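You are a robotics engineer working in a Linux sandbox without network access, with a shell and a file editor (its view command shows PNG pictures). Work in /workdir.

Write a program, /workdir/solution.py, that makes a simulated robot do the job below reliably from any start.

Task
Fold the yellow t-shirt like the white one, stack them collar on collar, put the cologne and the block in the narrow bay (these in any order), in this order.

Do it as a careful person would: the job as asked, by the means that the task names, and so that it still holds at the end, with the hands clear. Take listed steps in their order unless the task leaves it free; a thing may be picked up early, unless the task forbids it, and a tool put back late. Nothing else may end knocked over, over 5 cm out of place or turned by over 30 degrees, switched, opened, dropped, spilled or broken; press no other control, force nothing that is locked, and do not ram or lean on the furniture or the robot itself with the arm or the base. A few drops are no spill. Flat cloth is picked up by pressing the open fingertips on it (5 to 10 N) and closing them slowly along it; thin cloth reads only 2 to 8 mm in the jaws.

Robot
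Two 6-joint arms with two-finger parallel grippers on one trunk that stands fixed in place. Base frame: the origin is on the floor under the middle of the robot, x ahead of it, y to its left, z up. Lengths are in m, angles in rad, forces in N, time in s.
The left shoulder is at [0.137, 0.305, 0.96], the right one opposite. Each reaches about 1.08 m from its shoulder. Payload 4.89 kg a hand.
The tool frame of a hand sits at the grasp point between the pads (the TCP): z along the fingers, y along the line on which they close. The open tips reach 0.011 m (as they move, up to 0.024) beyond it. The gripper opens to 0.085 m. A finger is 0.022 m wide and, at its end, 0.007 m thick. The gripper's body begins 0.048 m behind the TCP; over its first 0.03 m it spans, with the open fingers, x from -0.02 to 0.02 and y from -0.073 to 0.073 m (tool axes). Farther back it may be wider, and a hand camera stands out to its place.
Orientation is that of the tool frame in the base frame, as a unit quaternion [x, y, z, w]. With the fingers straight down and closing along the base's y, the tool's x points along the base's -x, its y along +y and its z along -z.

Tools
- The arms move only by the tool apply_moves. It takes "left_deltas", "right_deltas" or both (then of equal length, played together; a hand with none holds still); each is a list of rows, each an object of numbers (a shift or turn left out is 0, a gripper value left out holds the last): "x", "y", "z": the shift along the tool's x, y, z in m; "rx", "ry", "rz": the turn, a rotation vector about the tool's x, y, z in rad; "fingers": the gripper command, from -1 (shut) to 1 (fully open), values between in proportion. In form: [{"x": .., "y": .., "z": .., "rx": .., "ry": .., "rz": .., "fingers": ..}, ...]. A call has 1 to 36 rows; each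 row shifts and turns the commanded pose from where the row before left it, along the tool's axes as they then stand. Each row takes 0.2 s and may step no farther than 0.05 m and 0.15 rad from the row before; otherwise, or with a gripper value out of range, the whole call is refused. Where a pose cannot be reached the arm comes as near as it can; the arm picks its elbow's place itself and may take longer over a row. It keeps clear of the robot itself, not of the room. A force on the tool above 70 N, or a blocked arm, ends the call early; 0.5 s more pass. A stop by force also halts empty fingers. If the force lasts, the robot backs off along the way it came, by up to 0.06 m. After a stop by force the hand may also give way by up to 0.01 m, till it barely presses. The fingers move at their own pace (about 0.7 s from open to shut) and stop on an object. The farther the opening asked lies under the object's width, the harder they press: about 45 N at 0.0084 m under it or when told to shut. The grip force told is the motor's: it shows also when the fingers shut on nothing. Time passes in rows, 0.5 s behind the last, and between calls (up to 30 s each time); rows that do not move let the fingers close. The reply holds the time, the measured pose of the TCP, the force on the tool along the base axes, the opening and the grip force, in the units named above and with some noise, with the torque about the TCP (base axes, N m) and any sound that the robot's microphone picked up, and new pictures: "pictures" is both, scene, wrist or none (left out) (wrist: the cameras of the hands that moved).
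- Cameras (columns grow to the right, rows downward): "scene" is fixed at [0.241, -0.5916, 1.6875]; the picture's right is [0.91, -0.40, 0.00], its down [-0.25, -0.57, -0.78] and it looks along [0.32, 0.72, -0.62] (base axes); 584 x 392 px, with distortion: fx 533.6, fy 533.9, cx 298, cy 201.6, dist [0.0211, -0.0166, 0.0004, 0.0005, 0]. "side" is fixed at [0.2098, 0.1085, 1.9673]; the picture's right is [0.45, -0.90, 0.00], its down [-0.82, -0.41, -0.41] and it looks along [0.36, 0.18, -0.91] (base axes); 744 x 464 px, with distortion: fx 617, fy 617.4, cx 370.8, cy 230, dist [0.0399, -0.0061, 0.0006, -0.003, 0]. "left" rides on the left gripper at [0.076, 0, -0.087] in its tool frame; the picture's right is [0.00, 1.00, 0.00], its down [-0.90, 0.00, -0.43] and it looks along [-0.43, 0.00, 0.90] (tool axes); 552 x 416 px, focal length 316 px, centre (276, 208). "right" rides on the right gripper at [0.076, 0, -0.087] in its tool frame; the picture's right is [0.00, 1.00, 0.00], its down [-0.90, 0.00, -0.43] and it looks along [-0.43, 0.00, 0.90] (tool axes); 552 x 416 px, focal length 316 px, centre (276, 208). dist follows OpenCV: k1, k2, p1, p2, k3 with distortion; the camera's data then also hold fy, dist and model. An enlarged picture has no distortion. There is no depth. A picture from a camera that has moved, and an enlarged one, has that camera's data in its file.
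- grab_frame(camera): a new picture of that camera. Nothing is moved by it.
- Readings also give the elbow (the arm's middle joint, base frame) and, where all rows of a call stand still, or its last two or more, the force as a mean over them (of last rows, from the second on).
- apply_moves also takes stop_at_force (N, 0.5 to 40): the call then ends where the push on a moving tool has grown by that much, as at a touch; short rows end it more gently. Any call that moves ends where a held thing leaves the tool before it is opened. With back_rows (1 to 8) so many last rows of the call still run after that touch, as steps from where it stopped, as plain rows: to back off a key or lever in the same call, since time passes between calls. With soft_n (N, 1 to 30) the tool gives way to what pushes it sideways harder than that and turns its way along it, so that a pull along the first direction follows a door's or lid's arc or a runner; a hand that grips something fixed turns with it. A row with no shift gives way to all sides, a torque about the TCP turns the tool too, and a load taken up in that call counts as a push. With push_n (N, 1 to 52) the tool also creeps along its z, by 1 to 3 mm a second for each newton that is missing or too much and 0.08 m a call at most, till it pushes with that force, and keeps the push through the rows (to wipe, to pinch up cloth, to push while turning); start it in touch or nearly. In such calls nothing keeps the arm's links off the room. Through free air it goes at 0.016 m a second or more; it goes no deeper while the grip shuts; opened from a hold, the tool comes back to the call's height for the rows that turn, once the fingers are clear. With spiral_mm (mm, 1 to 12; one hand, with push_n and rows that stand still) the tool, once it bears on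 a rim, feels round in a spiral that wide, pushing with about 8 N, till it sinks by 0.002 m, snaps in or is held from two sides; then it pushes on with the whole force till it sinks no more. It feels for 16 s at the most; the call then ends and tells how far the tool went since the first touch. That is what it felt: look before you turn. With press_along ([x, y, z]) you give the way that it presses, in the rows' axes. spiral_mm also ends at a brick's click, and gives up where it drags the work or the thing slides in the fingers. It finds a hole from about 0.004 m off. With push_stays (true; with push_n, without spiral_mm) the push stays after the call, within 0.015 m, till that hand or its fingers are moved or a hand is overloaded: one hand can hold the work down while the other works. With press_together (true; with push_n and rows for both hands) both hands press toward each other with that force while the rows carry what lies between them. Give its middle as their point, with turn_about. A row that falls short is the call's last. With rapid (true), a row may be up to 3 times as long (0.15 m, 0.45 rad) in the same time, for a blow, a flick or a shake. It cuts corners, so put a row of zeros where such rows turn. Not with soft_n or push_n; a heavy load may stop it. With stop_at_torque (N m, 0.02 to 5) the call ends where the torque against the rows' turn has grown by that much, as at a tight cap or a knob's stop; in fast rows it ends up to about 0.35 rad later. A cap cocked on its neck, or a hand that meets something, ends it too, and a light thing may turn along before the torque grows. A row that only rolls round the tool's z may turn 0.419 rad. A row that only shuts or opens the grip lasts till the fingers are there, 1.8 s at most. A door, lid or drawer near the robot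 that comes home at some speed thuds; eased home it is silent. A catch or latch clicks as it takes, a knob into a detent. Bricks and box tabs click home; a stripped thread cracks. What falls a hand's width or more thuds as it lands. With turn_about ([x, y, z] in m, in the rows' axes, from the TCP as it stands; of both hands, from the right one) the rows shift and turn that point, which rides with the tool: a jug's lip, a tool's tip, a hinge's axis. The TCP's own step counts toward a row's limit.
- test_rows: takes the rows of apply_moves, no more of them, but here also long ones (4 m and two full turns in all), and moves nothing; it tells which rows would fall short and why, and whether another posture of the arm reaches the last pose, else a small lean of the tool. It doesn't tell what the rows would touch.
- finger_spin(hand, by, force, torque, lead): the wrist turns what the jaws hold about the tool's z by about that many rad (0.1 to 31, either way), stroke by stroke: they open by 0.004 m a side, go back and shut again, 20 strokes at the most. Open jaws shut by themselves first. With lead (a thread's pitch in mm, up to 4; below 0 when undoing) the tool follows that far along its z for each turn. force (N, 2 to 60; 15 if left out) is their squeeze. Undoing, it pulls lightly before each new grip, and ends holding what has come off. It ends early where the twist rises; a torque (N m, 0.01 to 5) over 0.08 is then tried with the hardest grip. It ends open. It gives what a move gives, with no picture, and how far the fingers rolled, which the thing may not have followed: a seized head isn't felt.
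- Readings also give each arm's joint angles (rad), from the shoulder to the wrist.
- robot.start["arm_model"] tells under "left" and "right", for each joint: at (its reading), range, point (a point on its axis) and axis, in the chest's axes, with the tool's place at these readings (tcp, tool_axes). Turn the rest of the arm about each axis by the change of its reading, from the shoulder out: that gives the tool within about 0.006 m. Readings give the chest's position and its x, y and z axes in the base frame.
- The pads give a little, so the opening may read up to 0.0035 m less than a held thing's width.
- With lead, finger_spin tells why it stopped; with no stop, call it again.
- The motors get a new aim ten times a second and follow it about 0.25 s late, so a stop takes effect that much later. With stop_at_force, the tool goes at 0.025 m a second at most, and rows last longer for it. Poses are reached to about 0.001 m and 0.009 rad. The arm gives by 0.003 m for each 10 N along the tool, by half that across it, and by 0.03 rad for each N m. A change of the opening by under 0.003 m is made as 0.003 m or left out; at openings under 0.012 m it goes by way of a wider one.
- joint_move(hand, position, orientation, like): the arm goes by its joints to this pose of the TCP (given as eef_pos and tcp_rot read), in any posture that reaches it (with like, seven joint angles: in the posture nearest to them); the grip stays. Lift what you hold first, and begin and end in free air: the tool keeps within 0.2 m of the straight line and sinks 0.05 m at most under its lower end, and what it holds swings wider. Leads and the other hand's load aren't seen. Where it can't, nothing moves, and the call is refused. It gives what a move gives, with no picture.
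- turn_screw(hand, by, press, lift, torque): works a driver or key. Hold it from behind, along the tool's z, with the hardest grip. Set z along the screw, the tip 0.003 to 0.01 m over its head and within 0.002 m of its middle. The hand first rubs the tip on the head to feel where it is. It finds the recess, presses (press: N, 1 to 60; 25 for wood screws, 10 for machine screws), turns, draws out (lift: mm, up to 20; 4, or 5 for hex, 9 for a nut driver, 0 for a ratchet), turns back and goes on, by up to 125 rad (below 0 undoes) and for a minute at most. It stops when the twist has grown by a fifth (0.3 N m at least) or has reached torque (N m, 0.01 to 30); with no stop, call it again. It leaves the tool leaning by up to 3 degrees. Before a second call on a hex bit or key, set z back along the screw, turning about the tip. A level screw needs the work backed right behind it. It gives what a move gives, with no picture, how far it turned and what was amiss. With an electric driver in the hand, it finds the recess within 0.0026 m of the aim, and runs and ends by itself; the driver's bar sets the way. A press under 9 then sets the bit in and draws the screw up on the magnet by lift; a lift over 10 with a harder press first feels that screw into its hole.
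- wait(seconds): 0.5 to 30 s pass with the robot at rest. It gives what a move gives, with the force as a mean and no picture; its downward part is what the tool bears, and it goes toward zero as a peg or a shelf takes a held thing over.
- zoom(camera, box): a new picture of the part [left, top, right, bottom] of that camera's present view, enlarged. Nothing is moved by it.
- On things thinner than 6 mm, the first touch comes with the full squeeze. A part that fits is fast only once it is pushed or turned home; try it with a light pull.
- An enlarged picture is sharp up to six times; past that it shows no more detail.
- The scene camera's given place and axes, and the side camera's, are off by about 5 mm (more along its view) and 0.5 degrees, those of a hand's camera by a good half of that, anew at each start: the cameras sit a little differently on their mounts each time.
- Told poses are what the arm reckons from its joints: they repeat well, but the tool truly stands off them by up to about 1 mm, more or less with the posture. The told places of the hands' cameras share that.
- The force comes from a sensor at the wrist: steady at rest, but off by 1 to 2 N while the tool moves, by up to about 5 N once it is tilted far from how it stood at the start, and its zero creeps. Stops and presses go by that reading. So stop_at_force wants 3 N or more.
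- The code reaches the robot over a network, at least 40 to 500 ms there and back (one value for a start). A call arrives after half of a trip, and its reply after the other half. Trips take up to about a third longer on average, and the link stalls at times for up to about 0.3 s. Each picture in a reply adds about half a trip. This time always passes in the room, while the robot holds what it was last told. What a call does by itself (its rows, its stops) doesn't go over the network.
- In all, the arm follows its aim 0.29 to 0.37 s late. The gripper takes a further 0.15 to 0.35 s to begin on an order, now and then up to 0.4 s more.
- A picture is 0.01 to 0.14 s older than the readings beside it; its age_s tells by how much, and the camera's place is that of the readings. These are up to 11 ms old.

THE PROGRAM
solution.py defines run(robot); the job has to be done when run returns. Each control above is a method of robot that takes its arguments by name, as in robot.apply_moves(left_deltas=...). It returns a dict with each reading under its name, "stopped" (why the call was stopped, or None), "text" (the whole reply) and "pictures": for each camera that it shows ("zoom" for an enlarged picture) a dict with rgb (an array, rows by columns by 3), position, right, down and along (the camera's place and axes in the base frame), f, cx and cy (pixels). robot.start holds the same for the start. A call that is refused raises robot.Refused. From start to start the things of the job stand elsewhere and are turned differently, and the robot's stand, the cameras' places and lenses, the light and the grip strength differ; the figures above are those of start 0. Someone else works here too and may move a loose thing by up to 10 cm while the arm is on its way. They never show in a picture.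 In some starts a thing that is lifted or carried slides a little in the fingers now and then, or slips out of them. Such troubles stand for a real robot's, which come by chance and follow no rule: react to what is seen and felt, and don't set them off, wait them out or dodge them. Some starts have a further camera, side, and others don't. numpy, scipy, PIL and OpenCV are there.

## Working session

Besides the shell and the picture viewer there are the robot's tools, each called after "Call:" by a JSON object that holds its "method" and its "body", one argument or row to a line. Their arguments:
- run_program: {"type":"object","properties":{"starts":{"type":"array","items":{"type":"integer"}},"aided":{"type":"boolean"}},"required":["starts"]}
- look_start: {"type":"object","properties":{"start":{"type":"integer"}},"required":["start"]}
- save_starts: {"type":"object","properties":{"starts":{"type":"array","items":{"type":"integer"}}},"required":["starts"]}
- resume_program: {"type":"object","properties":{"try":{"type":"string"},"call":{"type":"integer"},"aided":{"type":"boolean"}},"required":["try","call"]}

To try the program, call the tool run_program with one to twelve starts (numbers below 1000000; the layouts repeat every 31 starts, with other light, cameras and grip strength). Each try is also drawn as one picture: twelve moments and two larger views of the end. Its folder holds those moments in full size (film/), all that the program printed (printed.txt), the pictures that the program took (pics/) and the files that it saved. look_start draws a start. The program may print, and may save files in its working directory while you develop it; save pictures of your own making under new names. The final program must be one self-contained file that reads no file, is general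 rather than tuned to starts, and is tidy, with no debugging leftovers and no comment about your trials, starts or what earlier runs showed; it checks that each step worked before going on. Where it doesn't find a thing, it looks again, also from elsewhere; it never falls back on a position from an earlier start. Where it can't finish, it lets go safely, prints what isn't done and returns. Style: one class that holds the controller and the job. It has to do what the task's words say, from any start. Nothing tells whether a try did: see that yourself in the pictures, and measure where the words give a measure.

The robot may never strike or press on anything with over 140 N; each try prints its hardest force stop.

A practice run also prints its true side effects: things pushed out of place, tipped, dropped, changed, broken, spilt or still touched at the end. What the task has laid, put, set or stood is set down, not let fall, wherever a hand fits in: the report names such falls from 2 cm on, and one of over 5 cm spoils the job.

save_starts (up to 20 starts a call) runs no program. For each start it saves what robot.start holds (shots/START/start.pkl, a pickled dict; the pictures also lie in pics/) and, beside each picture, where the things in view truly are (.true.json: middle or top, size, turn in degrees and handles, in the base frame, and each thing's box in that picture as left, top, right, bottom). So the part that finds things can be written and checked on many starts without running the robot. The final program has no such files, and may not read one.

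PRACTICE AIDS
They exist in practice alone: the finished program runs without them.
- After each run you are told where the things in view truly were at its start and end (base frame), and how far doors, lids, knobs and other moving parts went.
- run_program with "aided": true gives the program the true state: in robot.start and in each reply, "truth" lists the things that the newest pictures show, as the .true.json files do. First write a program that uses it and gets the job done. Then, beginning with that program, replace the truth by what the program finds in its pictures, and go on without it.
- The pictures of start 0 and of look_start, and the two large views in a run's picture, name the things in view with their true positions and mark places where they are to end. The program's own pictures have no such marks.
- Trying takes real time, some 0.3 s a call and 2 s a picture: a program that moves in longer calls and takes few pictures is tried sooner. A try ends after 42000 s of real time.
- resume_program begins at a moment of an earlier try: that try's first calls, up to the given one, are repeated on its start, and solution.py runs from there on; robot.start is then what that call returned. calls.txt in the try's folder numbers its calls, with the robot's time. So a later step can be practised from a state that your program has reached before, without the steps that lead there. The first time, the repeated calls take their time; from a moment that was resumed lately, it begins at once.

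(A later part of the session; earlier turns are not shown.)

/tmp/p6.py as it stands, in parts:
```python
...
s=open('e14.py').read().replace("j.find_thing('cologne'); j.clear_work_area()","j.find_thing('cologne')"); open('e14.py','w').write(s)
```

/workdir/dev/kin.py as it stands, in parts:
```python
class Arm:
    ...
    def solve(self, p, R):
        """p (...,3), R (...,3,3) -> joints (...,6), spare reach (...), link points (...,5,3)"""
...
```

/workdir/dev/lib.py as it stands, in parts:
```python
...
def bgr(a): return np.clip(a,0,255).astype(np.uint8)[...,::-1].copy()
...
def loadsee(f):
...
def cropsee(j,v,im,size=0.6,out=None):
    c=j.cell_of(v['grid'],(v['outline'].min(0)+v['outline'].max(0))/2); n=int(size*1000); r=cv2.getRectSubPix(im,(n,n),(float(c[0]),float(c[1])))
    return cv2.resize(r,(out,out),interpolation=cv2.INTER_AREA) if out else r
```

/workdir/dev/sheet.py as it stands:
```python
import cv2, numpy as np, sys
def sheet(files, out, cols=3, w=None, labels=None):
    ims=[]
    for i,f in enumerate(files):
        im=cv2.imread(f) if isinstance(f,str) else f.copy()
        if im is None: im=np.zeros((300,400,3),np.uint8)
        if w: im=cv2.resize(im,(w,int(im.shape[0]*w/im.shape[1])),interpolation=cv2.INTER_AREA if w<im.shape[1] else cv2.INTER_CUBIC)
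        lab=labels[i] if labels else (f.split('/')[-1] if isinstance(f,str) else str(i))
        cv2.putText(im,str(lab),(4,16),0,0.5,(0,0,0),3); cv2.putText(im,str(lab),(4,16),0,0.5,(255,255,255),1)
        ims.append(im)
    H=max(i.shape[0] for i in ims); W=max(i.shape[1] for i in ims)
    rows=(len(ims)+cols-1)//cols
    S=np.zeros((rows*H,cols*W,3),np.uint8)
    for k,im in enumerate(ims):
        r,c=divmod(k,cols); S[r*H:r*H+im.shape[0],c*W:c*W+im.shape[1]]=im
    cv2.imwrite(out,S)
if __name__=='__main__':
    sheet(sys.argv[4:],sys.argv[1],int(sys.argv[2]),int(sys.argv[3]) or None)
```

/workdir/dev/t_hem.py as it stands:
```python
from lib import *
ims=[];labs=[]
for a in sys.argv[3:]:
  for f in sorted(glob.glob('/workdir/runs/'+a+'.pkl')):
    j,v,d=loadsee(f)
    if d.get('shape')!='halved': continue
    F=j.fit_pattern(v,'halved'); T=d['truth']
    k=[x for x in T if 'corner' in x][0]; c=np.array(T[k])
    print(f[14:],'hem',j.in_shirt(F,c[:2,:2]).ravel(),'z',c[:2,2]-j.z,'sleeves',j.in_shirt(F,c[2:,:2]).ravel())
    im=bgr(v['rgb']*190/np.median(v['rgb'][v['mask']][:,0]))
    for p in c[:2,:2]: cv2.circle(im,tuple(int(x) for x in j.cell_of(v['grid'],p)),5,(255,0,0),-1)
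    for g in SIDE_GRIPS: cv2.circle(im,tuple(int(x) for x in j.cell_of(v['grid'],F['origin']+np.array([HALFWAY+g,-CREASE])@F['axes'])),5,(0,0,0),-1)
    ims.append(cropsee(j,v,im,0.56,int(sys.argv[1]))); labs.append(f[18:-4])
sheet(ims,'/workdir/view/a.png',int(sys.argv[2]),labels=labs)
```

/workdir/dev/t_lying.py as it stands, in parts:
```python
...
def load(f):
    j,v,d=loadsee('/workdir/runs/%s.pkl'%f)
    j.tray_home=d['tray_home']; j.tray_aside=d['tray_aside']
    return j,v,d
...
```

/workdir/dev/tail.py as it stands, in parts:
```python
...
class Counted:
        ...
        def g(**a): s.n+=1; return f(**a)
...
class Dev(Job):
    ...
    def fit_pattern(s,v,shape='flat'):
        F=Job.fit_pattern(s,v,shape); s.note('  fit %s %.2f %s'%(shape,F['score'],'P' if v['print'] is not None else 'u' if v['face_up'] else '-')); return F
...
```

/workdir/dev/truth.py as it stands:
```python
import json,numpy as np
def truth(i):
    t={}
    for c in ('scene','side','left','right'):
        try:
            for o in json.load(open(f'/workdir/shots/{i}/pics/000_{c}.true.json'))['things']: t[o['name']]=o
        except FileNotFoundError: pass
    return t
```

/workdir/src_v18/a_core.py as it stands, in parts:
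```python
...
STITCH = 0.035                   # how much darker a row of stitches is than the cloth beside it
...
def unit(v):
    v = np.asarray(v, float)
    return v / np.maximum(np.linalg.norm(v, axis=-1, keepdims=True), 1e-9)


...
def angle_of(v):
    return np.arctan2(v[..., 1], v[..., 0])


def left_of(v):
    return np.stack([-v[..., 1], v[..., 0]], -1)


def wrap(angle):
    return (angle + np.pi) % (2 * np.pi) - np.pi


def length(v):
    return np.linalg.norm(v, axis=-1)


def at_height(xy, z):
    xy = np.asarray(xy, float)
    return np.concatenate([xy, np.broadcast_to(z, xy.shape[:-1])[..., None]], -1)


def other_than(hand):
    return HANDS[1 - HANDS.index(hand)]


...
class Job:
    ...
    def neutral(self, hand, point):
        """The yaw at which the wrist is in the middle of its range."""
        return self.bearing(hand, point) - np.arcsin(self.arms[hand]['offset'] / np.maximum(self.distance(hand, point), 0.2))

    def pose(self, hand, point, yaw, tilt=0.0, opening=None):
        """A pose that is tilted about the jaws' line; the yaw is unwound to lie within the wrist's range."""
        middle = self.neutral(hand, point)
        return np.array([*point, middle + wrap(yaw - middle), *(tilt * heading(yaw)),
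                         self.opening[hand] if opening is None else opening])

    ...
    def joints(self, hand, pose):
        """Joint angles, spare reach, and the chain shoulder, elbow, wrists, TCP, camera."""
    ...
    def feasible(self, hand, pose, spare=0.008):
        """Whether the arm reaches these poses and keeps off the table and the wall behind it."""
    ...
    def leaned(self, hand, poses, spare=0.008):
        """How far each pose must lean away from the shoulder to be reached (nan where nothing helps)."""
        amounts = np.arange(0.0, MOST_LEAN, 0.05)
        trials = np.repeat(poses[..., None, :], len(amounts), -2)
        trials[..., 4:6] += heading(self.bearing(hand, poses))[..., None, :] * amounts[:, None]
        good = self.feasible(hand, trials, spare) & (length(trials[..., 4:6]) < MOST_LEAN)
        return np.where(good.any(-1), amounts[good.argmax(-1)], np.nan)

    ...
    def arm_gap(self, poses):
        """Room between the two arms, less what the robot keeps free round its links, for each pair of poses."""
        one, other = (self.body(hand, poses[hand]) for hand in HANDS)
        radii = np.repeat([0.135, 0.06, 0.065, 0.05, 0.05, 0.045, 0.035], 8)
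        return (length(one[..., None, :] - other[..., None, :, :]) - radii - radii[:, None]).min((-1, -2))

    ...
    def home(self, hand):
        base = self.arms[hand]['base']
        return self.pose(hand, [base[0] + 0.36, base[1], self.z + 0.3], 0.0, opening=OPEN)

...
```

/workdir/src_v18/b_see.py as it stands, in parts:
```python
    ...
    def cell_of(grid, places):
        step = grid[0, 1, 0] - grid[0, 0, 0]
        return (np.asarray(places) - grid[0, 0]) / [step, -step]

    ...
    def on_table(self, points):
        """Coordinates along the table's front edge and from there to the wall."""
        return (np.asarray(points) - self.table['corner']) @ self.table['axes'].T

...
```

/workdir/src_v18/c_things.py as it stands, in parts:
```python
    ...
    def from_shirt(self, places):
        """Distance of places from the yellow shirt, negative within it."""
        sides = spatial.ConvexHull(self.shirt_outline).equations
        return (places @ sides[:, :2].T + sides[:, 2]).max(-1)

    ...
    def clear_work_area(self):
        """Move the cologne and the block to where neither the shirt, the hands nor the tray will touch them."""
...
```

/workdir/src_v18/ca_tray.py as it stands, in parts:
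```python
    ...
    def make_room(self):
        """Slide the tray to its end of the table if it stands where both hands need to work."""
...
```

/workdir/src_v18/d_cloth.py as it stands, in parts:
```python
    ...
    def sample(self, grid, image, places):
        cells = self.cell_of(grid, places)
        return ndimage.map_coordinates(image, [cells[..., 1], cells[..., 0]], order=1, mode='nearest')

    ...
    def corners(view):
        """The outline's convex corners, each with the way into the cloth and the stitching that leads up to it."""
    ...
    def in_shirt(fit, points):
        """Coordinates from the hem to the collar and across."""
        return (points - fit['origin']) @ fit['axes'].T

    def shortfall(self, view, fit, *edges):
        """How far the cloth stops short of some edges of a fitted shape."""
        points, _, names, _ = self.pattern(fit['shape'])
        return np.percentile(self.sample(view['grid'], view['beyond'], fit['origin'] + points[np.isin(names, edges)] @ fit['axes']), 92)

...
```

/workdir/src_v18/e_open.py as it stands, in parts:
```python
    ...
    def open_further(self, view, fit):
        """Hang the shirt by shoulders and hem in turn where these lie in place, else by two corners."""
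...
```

View /workdir/view/a.png

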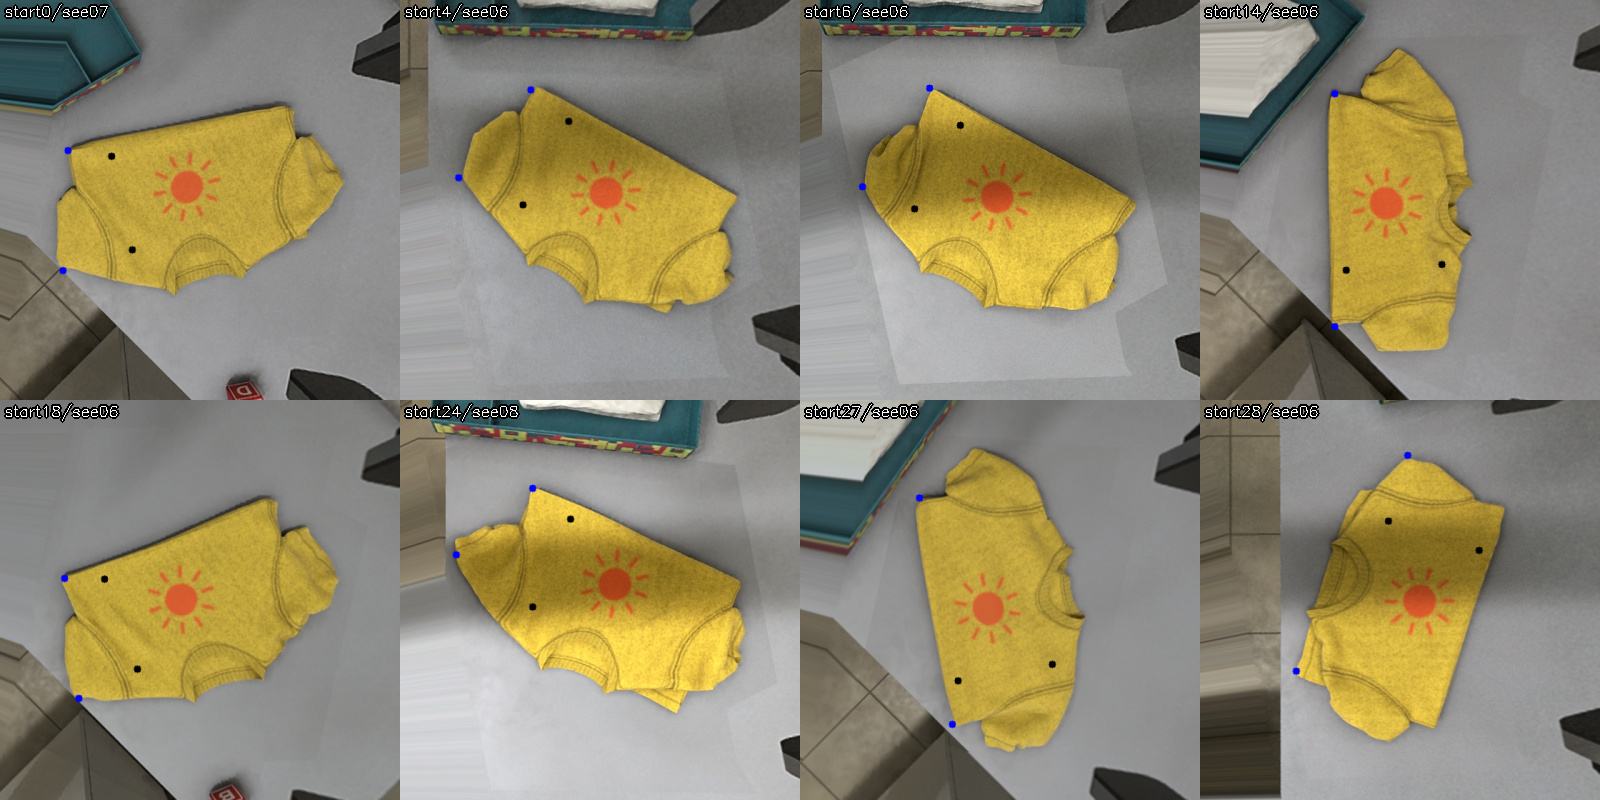

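```bash
cd /workdir/dev; sed -i "s/k=\[x for x in T if 'corner' in x\]\[0\]/k='own_corners'/" t_hem.py; python3 t_hem.py 400 4 021_start0/see07 021_start4/see06 021_start6/see06 021_start14/see06 021_start18/see06 021_start24/see08 021_start27/see06 021_start28/see06; grep -n "" ../runs/021_start28/calls.txt | sed -n 100,135p | cut -c1-100
```

```text
021_start0/see07.pkl hem [ 0.402  0.152  0.38  -0.143] z [0.002 0.004] sleeves [ 0.365 -0.164  0.347  0.205]
021_start4/see06.pkl hem [ 0.405  0.151  0.382 -0.133] z [0.001 0.001] sleeves [ 0.329 -0.171  0.335  0.195]
021_start6/see06.pkl hem [ 0.358  0.13   0.387 -0.148] z [0.01  0.006] sleeves [ 0.317 -0.166  0.333  0.18 ]
021_start14/see06.pkl hem [ 0.373  0.108  0.344 -0.141] z [0.004 0.   ] sleeves [ 0.335 -0.186  0.33   0.194]
021_start18/see06.pkl hem [ 0.373  0.161  0.384 -0.134] z [0.002 0.01 ] sleeves [ 0.362 -0.156  0.352  0.211]
021_start24/see08.pkl hem [ 0.418  0.137  0.371 -0.126] z [0.002 0.009] sleeves [ 0.331 -0.217  0.324  0.192]
021_start27/see06.pkl hem [ 0.357  0.136  0.361 -0.123] z [0.002 0.002] sleeves [ 0.325 -0.183  0.322  0.204]
021_start28/see06.pkl hem [ 0.425  0.136  0.384 -0.121] z [0.003 0.003] sleeves [ 0.327 -0.156  0.322  0.163]
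100:100 343.4 s apply_moves
101:101 344.0 s grab_frame
102:102 344.9 s zoom
103:103 348.7 s apply_moves
104:104 352.6 s apply_moves
105:105 353.1 s grab_frame
106:106 361.7 s apply_moves
107:107 363.5 s apply_moves
108:108 365.5 s apply_moves
109:109 369.4 s apply_moves
110:110 373.1 s apply_moves
111:111 379.2 s apply_moves
112:112 381.2 s apply_moves
113:113 381.7 s zoom
114:114 384.6 s apply_moves
115:115 385.2 s zoom
116:116 387.5 s apply_moves
117:117 388.0 s zoom
118:118 390.7 s apply_moves
119:119 391.2 s zoom
120:120 394.5 s apply_moves
121:121 395.0 s zoom
122:122 396.8 s apply_moves
123:123 397.4 s zoom
124:124 399.3 s apply_moves
125:125 399.8 s zoom
126:126 403.4 s apply_moves
127:127 408.8 s apply_moves
128:128 414.1 s apply_moves
129:129 414.7 s grab_frame
130:130 415.7 s zoom
131:131 418.4 s apply_moves
132:132 419.0 s grab_frame
133:133 422.1 s apply_moves
134:134 425.7 s apply_moves
135:135 429.6 s apply_moves
```

```bash
cd /workdir/dev; cat > t_seq.py <<'E'
from lib import *
# usage: px cols globs : maps with true corners (blue hem, red sleeves, green neck) and chosen grips (black)
ims=[];labs=[]
for a in sys.argv[3:]:
  for f in sorted(glob.glob('/workdir/runs/'+a+'.pkl')):
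    j,v,d=loadsee(f); T=d['truth']; j.holds=d.get('holds',[]); j.moves=d.get('moves',0); j.note=lambda t:None
    im=bgr(v['rgb']*190/np.median(v['rgb'][v['mask']][:,0])); P=lambda p:tuple(int(x) for x in j.cell_of(v['grid'],np.array(p)[:2]))
    for p in v['outline'][v['stitch']>STITCH][::2]: cv2.circle(im,P(p),2,(255,255,255),-1)
    if T:
      for p,c in zip(T['own_corners']+[T['neck']],[(255,0,0)]*2+[(0,0,255)]*2+[(0,200,0)]): cv2.circle(im,P(p),6,c,-1)
    def hb(view,places,*a,**k):
      for p in places: cv2.circle(im,P(p),10,(0,0,0),2)
      return True
    j.hang_by=hb
    try: j.open_further(v,j.fit_pattern(v))
    except Exception as e: print(e)
    ims.append(cropsee(j,v,im,0.6,int(sys.argv[1]))); labs.append(f[18:-4])
sheet(ims,'/workdir/view/a.png',int(sys.argv[2]),labels=labs)
E
python3 t_seq.py 320 6 '021_start9/see0[2-9]' '021_start17/see0[2-9]' '021_start17/see10' '021_start11/see0[2-8]'
```

```text
(no output)
```

View /workdir/view/a.png

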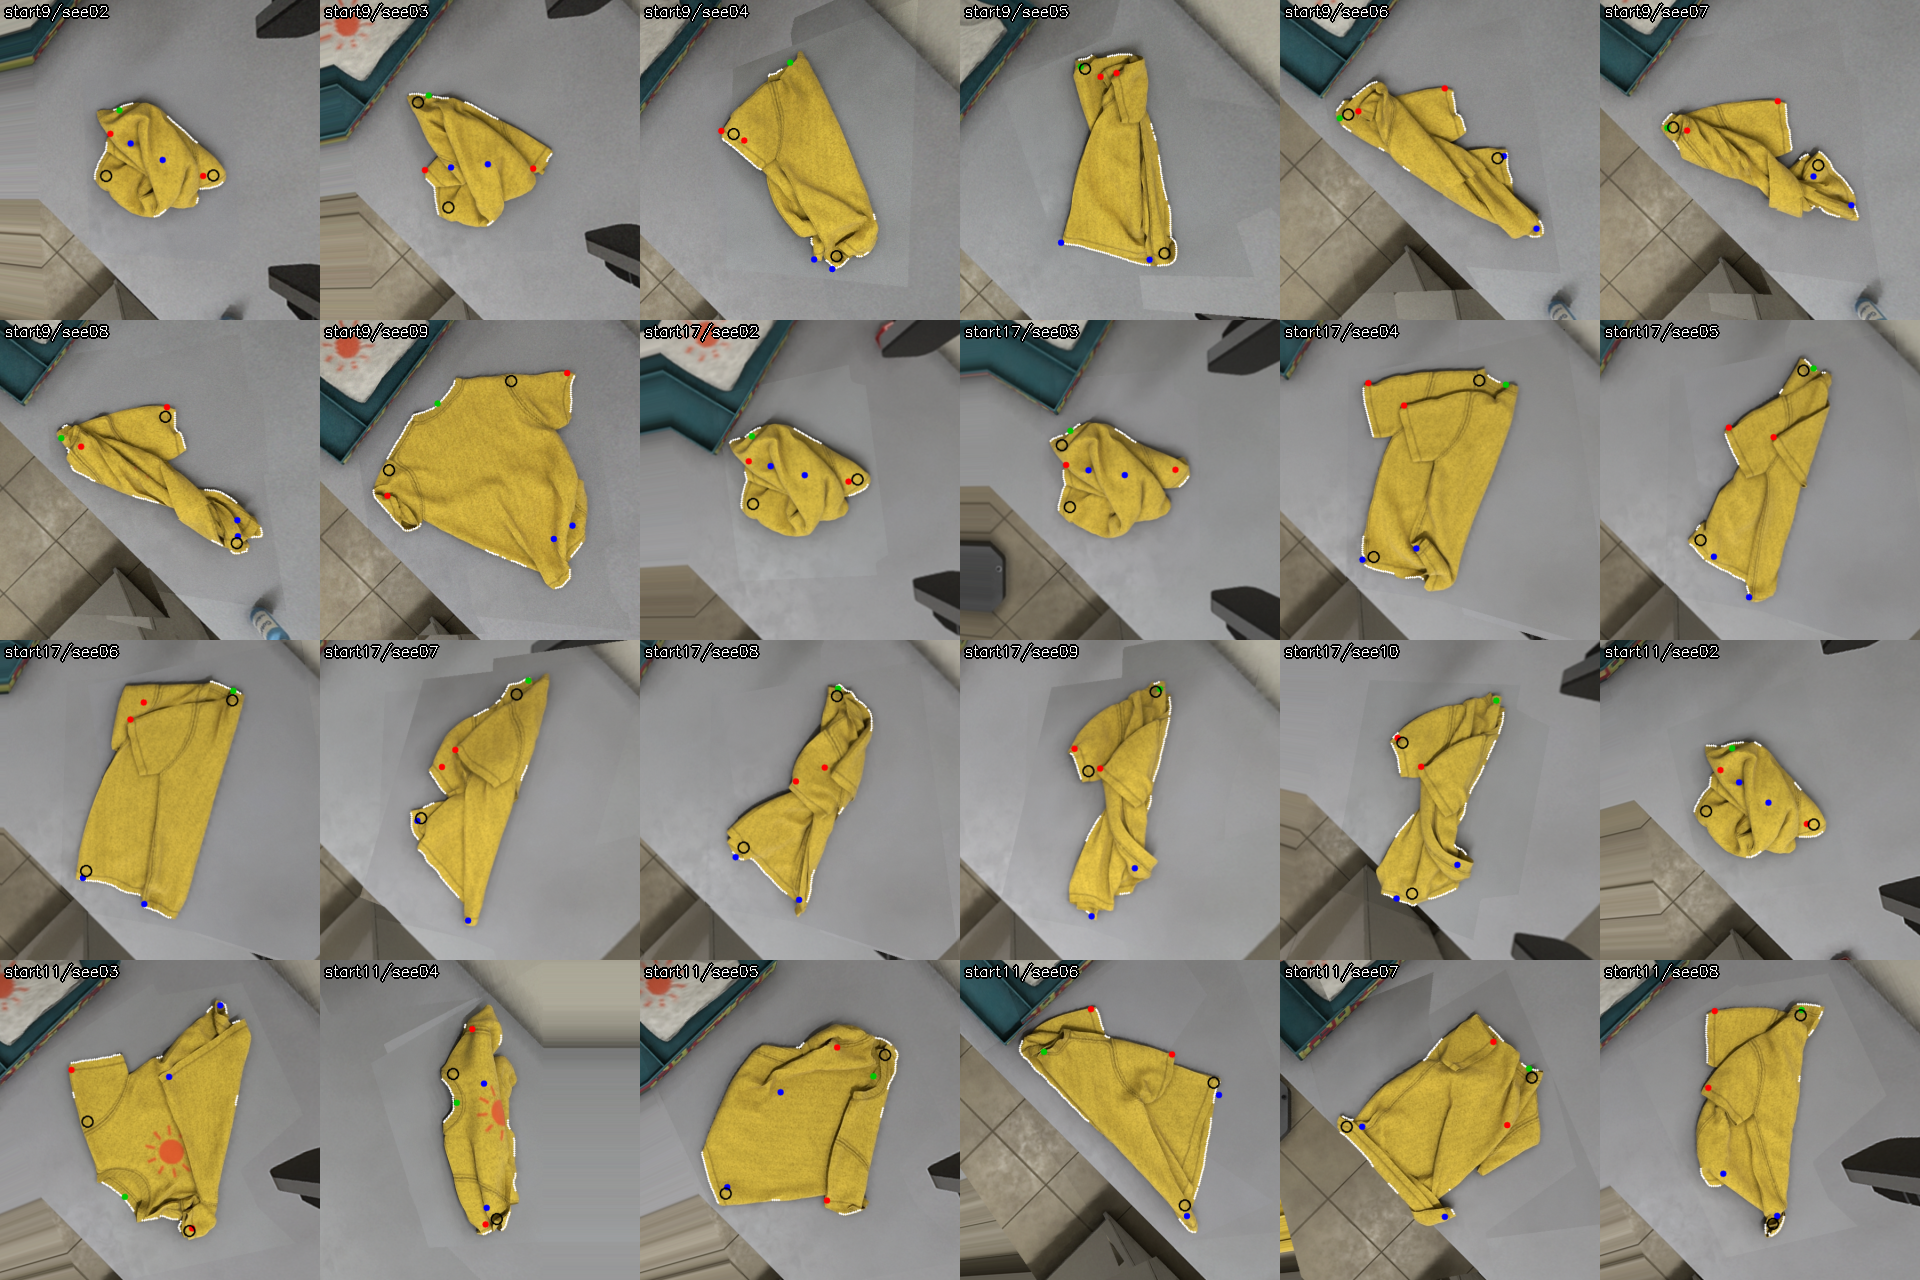

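```bash
cd /workdir/dev; cat > /tmp/t.py <<'E'
from lib import *
import resource
for f,h,p in(('021_start28/see07','left',[0.99,0.047,1.005,-0.247,0.855,-0.367,0]),('021_start28/see07','left',[0.973,0.101,0.971,-0.211,0.833,-0.315,0]),('021_start24/see09','left',[0.91,-0.093,0.907,-0.34,0.968,-0.628,0]),('021_start11/see03','left',[1.05,0.074,1.154,-0.529,0.805,-0.417,0]),('021_start0/see07','right',[0.432,0.533,0.911,0.464,0.194,0.489,0.085])):
    j,v,d=loadsee('/workdir/runs/%s.pkl'%f); p=np.array(p); a,left,ch=j.joints(h,p); o=other_than(h)
    print(f,a,'spare %.3f'%left,'gap',j.arm_gap({h:p,o:j.home(o)}),'elbow',ch[2],'wrist',ch[4], j.feasible(h,p),'deep',j.on_table(ch[:,:2])[:,1].max())
print(j.arms['left']['limits'])
j,v,d=loadsee('/workdir/runs/021_start2/see01.pkl'); j.tray_home=j.tray_aside=j.tray; j.shirt_outline=v['outline'][::4]
print(resource.getrusage(0).ru_maxrss/1000)
j.slide_tray=lambda *a:print('slide'); j.park_things=lambda b:print('park')
t=time.time(); j.make_room(); print(time.time()-t,resource.getrusage(0).ru_maxrss/1000)
t=time.time(); j.clear_work_area(); print(time.time()-t,resource.getrusage(0).ru_maxrss/1000)
E
PYTHONPATH=. python3 /tmp/t.py; grep FELL ../runs/021_start11/log.txt; sed -n 76,84p ../runs/021_start11/calls.txt; sed -n 136,141p ../runs/021_start28/calls.txt; ls ../runs/021_start11
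```

```text
  242| 946 FELL SHORT left now [ 1.05   0.074  1.154 -0.529  0.805 -0.417  0.   ] want [ 0.638  0.08   0.743 -0.596 -0.    -0.003  0.   ] right now [ 1.072 -0.3    1.155  0.466  0.801  0.245  0.   ] want [ 0.638 -0.301  0.743  0.463  0.     0.003  0.   ]
76 242.3 s apply_moves
77 245.8 s apply_moves
78 248.4 s apply_moves
79 252.8 s apply_moves
80 256.3 s apply_moves
81 256.7 s grab_frame
82 257.4 s zoom
83 260.0 s apply_moves
84 260.4 s grab_frame
136 436.0 s apply_moves
137 439.2 s apply_moves
138 442.1 s apply_moves
139 446.4 s apply_moves
140 450.7 s apply_moves
141 451.2 s grab_frame
calls.txt
film
film.png
log.txt
pics
printed.txt
see01.pkl
see02.pkl
see03.pkl
see04.pkl
see05.pkl
see06.pkl
see07.pkl
see08.pkl
solution.pyTraceback (most recent call last):
  File "/tmp/t.py", line 1, in <module>
    from lib import *
  File "/workdir/dev/lib.py", line 3, in <module>
    from sheet import sheet
  File "/workdir/dev/sheet.py", line 1, in <module>
    import cv2, numpy as np, sys
ModuleNotFoundError: No module named 'cv2'
```

```bash
cd /workdir/dev; cp /tmp/t.py t_tmp.py; python3 t_tmp.py; ls ../runs/021_start11/film
```

```text
021_start28/see07 [0.204 0.947 0.945 2.813 1.41  0.037] spare 0.089 gap 0.27889019282593075 elbow [0.398 0.35  1.208] wrist [0.735 0.143 1.084] True deep 0.32318105348546655
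021_start28/see07 [0.152 0.889 1.12  2.889 1.408 0.018] spare 0.125 gap 0.28556122546346474 elbow [0.386 0.37  1.228] wrist [0.717 0.184 1.061] True deep 0.3068983064322105
021_start24/see09 [0.353 1.099 1.098 3.341 1.367 0.144] spare 0.120 gap 0.25001961880756574 elbow [0.415 0.289 1.153] wrist [0.667 0.054 0.924] True deep 0.2384993394698347
021_start11/see03 [ 0.141  1.22   0.     2.098  1.308 -0.263] spare -0.000 gap 0.29158343192762015 elbow [0.455 0.364 1.106] wrist [0.801 0.179 1.241] False deep 0.5323041704744997
021_start0/see07 [1.048 1.232 0.365 2.118 1.498 0.603] spare 0.014 gap -0.0709720707161648 elbow [ 0.26  -0.073  1.101] wrist [0.339 0.334 1.091] True deep 0.08320374684049564
[[-2.967  2.967]
 [-1.658  1.955]
 [ 0.035  2.862]
 [-1.152  4.765]
 [-2.967  2.967]
 [-3.054  3.054]]
231.788
6.861929655075073 1052.22
park
9.77164888381958 1077.972
00_0s.png
01_15s.png
02_50s.png
03_70s.png
04_104s.png
05_131s.png
06_175s.png
07_211s.png
08_272s.png
09_330s.png
10_417s.png
11_483s.png
```

```bash
cd /workdir/dev; cat > t_tmp.py <<'E'
from lib import *
j,v,d=loadsee('/workdir/runs/021_start11/see03.pkl'); j.table=None
print(j.arms['left'])
for h in(0.003,0.05,0.1,0.2,0.3,0.4,0.45,0.5,0.6):
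    out=[]
    for dy in(0,1.57,-1.57,3.0):
        D=np.arange(0.8,1.25,0.005); P=np.array([j.pose('left',at_height(j.arms['left']['base'][:2]+[x,0],j.z+h),0,opening=0) for x in D]); P[:,3]=j.neutral('left',P)+dy*0.9
        L=j.leaned('left',P,0.003); k=np.flatnonzero(np.isfinite(L)); out.append('%.3f(%.2f)'%(D[k[-1]],L[k[-1]]))
    print(h,out)
E
python3 t_tmp.py; cd ../runs; ls -d 0*/ | sed 's/_.*//' | sort -u | tr '\n' ' '; ls */see*.pkl | wc -l
```

```text
{'base': array([0.06, 0.42, 0.96]), 'side': np.float64(1.0), 'limits': array([[-2.967,  2.967],
       [-1.658,  1.955],
       [ 0.035,  2.862],
       [-1.152,  4.765],
       [-2.967,  2.967],
       [-3.054,  3.054]]), 'upper': np.float64(0.4249932905298774), 'fore': np.float64(0.3920456661760275), 'offset': np.float64(-0.13399325999999998), 'wrist': np.float64(0.09997327000000002), 'tool': np.float64(0.24203312999999999)}
0.003 ['1.060(0.65)', '1.070(0.75)', '1.070(0.75)', '1.070(0.75)']
0.05 ['1.090(0.90)', '1.090(0.90)', '1.090(0.90)', '1.090(0.90)']
0.1 ['1.100(1.00)', '1.100(1.00)', '1.100(1.00)', '1.100(1.00)']
0.2 ['1.105(1.10)', '1.105(1.10)', '1.105(1.10)', '1.105(1.10)']
0.3 ['1.105(1.25)', '1.105(1.25)', '1.105(1.25)', '1.105(1.25)']
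0.4 ['1.090(1.25)', '1.090(1.25)', '1.090(1.25)', '1.090(1.25)']
0.45 ['1.080(1.30)', '1.080(1.30)', '1.080(1.30)', '1.080(1.30)']
0.5 ['1.070(1.35)', '1.070(1.35)', '1.070(1.35)', '1.070(1.35)']
0.6 ['1.030(1.35)', '1.030(1.35)', '1.030(1.35)', '1.030(1.35)']
003 004 005 006 007 008 009 010 011 012 013 014 015 016 017 018 019 020 021 469
```

```bash
cd /workdir/dev; cat > t_tmp.py <<'E'
from lib import *
ims=[];labs=[]
for a in('021_start17/see04','021_start17/see06','021_start9/see05','021_start11/see06','021_start9/see04','021_start11/see08'):
    j,v,d=loadsee('/workdir/runs/'+a+'.pkl')
    im=bgr(v['rgb']*200/np.median(v['rgb'][v['mask']][:,0]))
    ims.append(cropsee(j,v,im,0.5,620)); labs.append(a)
sheet(ims,'/workdir/view/a.png',3,labels=labs)
E
python3 t_tmp.py
```

```text
(no output)
```

View /workdir/view/a.png

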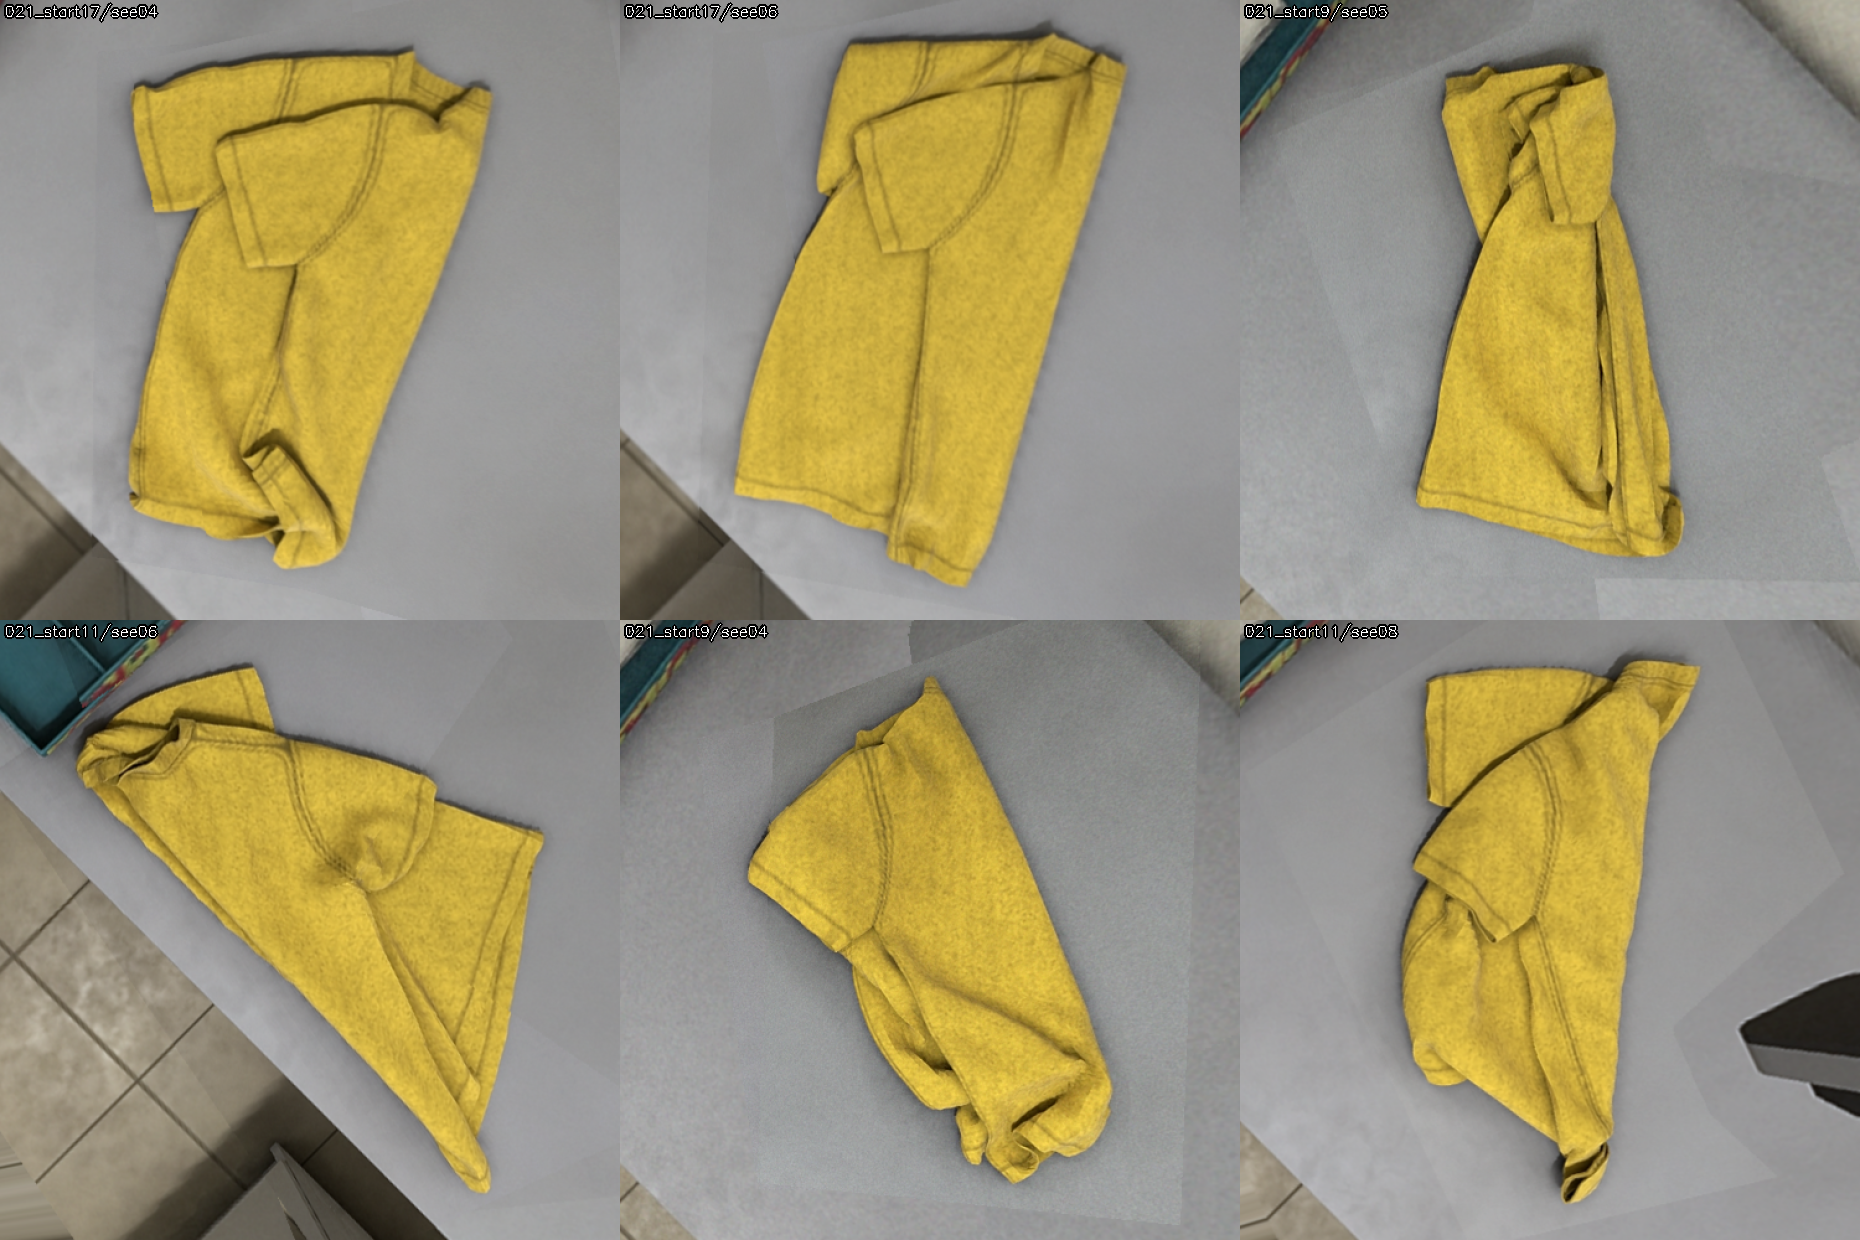

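```bash
cd /workdir/dev; cat > t_cornerdata.py <<'E'
from lib import *
rows=[]; seen=[]
def features(j,v,i):
    o=v['outline']; n=len(o); light=v['light']; out=[]
    steps=np.arange(1,51)
    sides=[]
    for sign in(-1,1):
        pts=o[(i+sign*steps)%n]-o[i]; d=unit(pts[17]-pts[4]); off=(pts-pts[4])@left_of(d)
        bad=np.flatnonzero((abs(off)>0.004+0.06*steps*0.002)&(steps>4)); straight=0.002*(bad[0] if len(bad) else 50)
        idx=(i+sign*steps)%n; g=v['groove'][idx]
        near=np.median(g[4:20],0); far=np.median(g[20:40],0)
        k=near[5:11].argmax()+5
        sides.append(dict(straight=straight,near=near[k],far=far[k-1:k+2].max()*min(straight/0.07,1),other=np.delete(near,np.arange(k-3,min(k+4,len(near)))).max(),depth=k,anyn=near.max(),spread=np.std(g[4:20,k])))
    a,b=sorted(sides,key=lambda s:-s['near'])
    back,ahead=(unit(o[(i+s)%n]-o[i]) for s in(-12,12)); turn=wrap(angle_of(ahead)-angle_of(-back))
    b4,a4=(unit(o[(i+s)%n]-o[i]) for s in(-4,4)); t4=wrap(angle_of(a4)-angle_of(-b4))
    c=np.round(j.cell_of(v['grid'],o[i])).astype(int); sl=np.s_[max(c[1]-70,0):c[1]+70,max(c[0]-70,0):c[0]+70]
    r=length(v['grid'][sl]-o[i]); inner=v['beyond'][sl]<-0.005; sh=v['shade'][sl]
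    f=dict(square=abs(turn-1.6),sharp=t4,s_straight=a['straight']*10,o_straight=b['straight']*10,near=np.clip(a['near'],0,0.1)*10,far=np.clip(a['far'],0,0.1)*10,strong=max(a['near']-0.15,0)*10,other=np.clip(a['other'],0,0.15)*10,spread=min(a['spread'],0.1)*10,
       o_near=np.clip(b['anyn'],0,0.15)*10,rough4=(sh[inner&(r<0.04)]>0.2).mean()*10 if (inner&(r<0.04)).any() else 1,rough7=(sh[inner&(r<0.07)]>0.2).mean()*10,
       msh=np.mean(sh[inner&(r<0.06)])*10,jut=(o[i]-o.mean(0))@unit(-back-ahead)*5,hull=-j.from_shirt(o[i][None])[0]*20,depth=a['depth'])
    return f
for f in sorted(glob.glob('/workdir/runs/0*/see*.pkl')):
    d=pickle.load(open(f,'rb'))
    T=d.get('truth')
    if not T or 'own_corners' not in T or d.get('shape','flat')!='flat' or T['lies_open']>0.8: continue
    try: j,v,d=loadsee(f)
    except Exception as e: print(f,e); continue
    oc=np.array(T['own_corners'])[:,:2]; neck=np.array(T['neck'])[:2]
    if v['beyond'].min()>-0.02 or j.sample(v['grid'],v['beyond'],oc).max()>0.02: print('off',f); continue
    light=np.log(np.maximum(v['rgb'][...,:2].sum(-1),0)+8); v['light']=light; o,inw=v['outline'],v['inward']
    depths=np.arange(0.002,0.0215,0.001); places=(o[:,None,None]+depths[:,None,None]*inw[:,None,None]+np.linspace(-0.006,0.006,7)[:,None]*left_of(inw)[:,None,None])
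    prof=j.sample(v['grid'],light,places).mean(-1); v['groove']=ndimage.maximum_filter1d(np.minimum(prof[:,:-6],prof[:,6:])-prof[:,3:-3],3,axis=1)
    for c in j.corners(v):
        dd=length(oc-c['point']); rows.append(dict(f=f,point=c['point'],hem=dd[:2].min(),cuff=dd[2:].min(),both=max(dd[:2].max()<0.05,dd[2:].max()<0.05),neck=length(neck-c['point']),open=T['lies_open'],top=T['top_z'],x=features(j,v,c['index'])))
pickle.dump(rows,open('corners.pkl','wb')); print(len(rows),len({r['f'] for r in rows}),len({r['f'] for r in rows if r['top']!=0.813}))
E
time python3 t_cornerdata.py | tail -5
```

```text
2392 409 238
real	1m11.868s
user	1m8.463s
sys	0m2.675s
```

```bash
cd /workdir/dev; cat > t_cornerfit.py <<'E'
from lib import *
R=pickle.load(open('corners.pkl','rb'))
R=[r for r in R if r['top']!=0.813 or hash(r['f'])%12==0 or 1]
keys=list(R[0]['x']); X=np.array([[r['x'][k] for k in keys] for r in R]); X=np.nan_to_num(X,nan=1)
near=np.array([min(r['hem'],r['cuff']) for r in R]); cuff=np.array([r['cuff'] for r in R]); neck=np.array([r['neck'] for r in R]); both=np.array([r['both'] for r in R])
y=((near<0.035)&(neck>0.05)).astype(float); use=(y>0)|((near>0.06)&~((cuff<0.125)&(neck>0.09)))|(neck<0.05)
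w=np.array([0.1 if r['top']==0.813 else 1.0 for r in R])*use
def fit(cols,lam=0.5):
    A=np.column_stack([X[:,cols],np.ones(len(X))]); b=np.zeros(A.shape[1])
    for _ in range(25):
        p=1/(1+np.exp(-A@b)); b+=np.linalg.solve((A.T*w*p*(1-p))@A+lam*np.eye(len(b)),A.T@(w*(y-p))-lam*b)
    p=1/(1+np.exp(-A@b)); return -(w*(y*np.log(p)+(1-y)*np.log(1-p))).sum()/w.sum(),b,p
print('pos',(w*y).sum(),'neg',(w*(1-y)).sum(),'collar',(w*(neck<0.07)*(1-y)).sum())
cols=[]
for n in range(11):
    l,c=min((fit(cols+[c])[0],c) for c in range(len(keys)) if c not in cols); cols.append(c); l,b,p=fit(cols)
    m=w==1; print('%.3f'%l,keys[c],'prec>0.5 %.2f rec %.2f collar fp %d'%(y[m&(p>.5)].mean(),(p>.5)[m&(y>0)].mean(),(m&(p>.5)&(y==0)&(neck<0.07)).sum()),dict(zip([keys[c] for c in cols],b.round(2))) if n in(6,10) else '',b[-1].round(2))
print(np.bincount([r['x']['depth'] for r,yy in zip(R,y) if yy and r['x']['near']>0.4]))
E
python3 t_cornerfit.py
```

```text
pos 634.1 neg 502.3 collar 340.79999999999995
0.647 other prec>0.5 0.64 rec 0.92 collar fp 177  0.55
0.617 square prec>0.5 0.70 rec 0.81 collar fp 132  1.5
0.574 sharp prec>0.5 0.75 rec 0.84 collar fp 72  3.93
0.558 near prec>0.5 0.77 rec 0.82 collar fp 73  3.79
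0.549 o_straight prec>0.5 0.79 rec 0.82 collar fp 73  4.47
0.539 spread prec>0.5 0.78 rec 0.82 collar fp 73  4.78
0.531 o_near prec>0.5 0.78 rec 0.81 collar fp 74 {'other': np.float64(-2.0), 'square': np.float64(-3.47), 'sharp': np.float64(-2.45), 'near': np.float64(1.41), 'o_straight': np.float64(-1.45), 'spread': np.float64(-1.13), 'o_near': np.float64(1.32)} 4.7
0.528 hull prec>0.5 0.78 rec 0.81 collar fp 73  4.64
0.523 jut prec>0.5 0.79 rec 0.83 collar fp 70  3.79
0.520 depth prec>0.5 0.78 rec 0.83 collar fp 74  2.87
0.517 far prec>0.5 0.79 rec 0.83 collar fp 73 {'other': np.float64(-1.82), 'square': np.float64(-3.31), 'sharp': np.float64(-2.27), 'near': np.float64(1.64), 'o_straight': np.float64(-1.56), 'spread': np.float64(-1.15), 'o_near': np.float64(1.23), 'hull': np.float64(3.22), 'jut': np.float64(1.16), 'depth': np.float64(0.15), 'far': np.float64(-0.52)} 2.58
[  0   0   0   0   0  94  47  62 123  75  45]
```

```bash
cd /workdir/dev; cat > t_messy.py <<'E'
from lib import *
R=pickle.load(open('corners.pkl','rb')); out=[]
for f in sorted({r['f'] for r in R if r['top']!=0.813}):
    j,v,d=loadsee(f); F=j.fit_pattern(v)
    sh=j.shortfall(v,F,'collar','shoulder'); hem=min(F['in_place']['hem',s] for s in(1,-1))
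    T=d['truth']; oc=np.array(T['own_corners'])[:,:2]; ins=j.in_shirt(F,oc); nk=j.in_shirt(F,np.array(T['neck'])[:2])
    out.append(dict(f=f,score=F['score'],sh=sh,hem=hem,neck_err=length(nk-[0.423,0]),hem_err=length(abs(ins[:2])-[0,0.149]).max(),open=T['lies_open'],P=v['print'] is not None,area=v['mask'].sum()*1e-6))
pickle.dump(out,open('messy.pkl','wb'))
for lo,hi in((0,.2),(.2,.23),(.23,.26),(.26,.3),(.3,.35),(.35,1)):
    S=[o for o in out if lo<=o['score']<hi]; a=[o for o in S if o['sh']<0.07]; b=[o for o in S if o['hem']>=0.6]
    print(lo,hi,len(S),'shoulders usable',len(a),'right',sum(o['neck_err']<0.04 for o in a),'| hem usable',len(b),'right',sum(o['hem_err']<0.05 for o in b))
E
python3 t_messy.py
```

```text
0 0.2 74 shoulders usable 13 right 5 | hem usable 1 right 0
0.2 0.23 21 shoulders usable 11 right 8 | hem usable 2 right 0
0.23 0.26 13 shoulders usable 5 right 4 | hem usable 1 right 0
0.26 0.3 28 shoulders usable 18 right 15 | hem usable 7 right 7
0.3 0.35 37 shoulders usable 31 right 26 | hem usable 8 right 6
0.35 1 65 shoulders usable 47 right 43 | hem usable 25 right 24
```

```bash
cd /workdir/dev; cat > t_pairs.py <<'E'
from lib import *
R=pickle.load(open('corners.pkl','rb')); M=pickle.load(open('messy.pkl','rb'))
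fs=[o['f'] for o in M if not(o['score']>0.2 and o['sh']<0.07 or o['score']>0.26 and o['hem']>=0.6) and o['area']>0.042]
def score(x): return min(x['near'],.6)/.6*(0.3+min(x['s_straight'],.7)) +0.5*min(x['far'],.5)- 0.6*x['square'] - 0.5*min(x['rough4'],1.5) - 0.8*max(x['other']-0.2,0)
ims=[];labs=[]
k=int(sys.argv[1]); print(len(fs))
for f in fs[k:k+30]:
    j,v,d=loadsee(f); T=d['truth']; im=bgr(v['rgb']*190/np.median(v['rgb'][v['mask']][:,0])); P=lambda p:tuple(int(x) for x in j.cell_of(v['grid'],np.array(p)[:2]))
    for p,c in zip(T['own_corners']+[T['neck']],[(255,0,0)]*2+[(0,0,255)]*2+[(0,200,0)]): cv2.circle(im,P(p),6,c,-1)
    for r in R:
        if r['f']==f: cv2.putText(im,'%d'%(10*score(r['x'])),P(r['point']+0.02*unit(r['point']-j.shirt_at)+[-0.012,-0.008]),0,0.8,(0,0,0),2)
    ims.append(cropsee(j,v,im,0.62,320)); labs.append(f[15:-4].replace('start',''))
sheet(ims,'/workdir/view/a.png',6,labels=labs)
E
python3 t_pairs.py 0
```

```text
69
```

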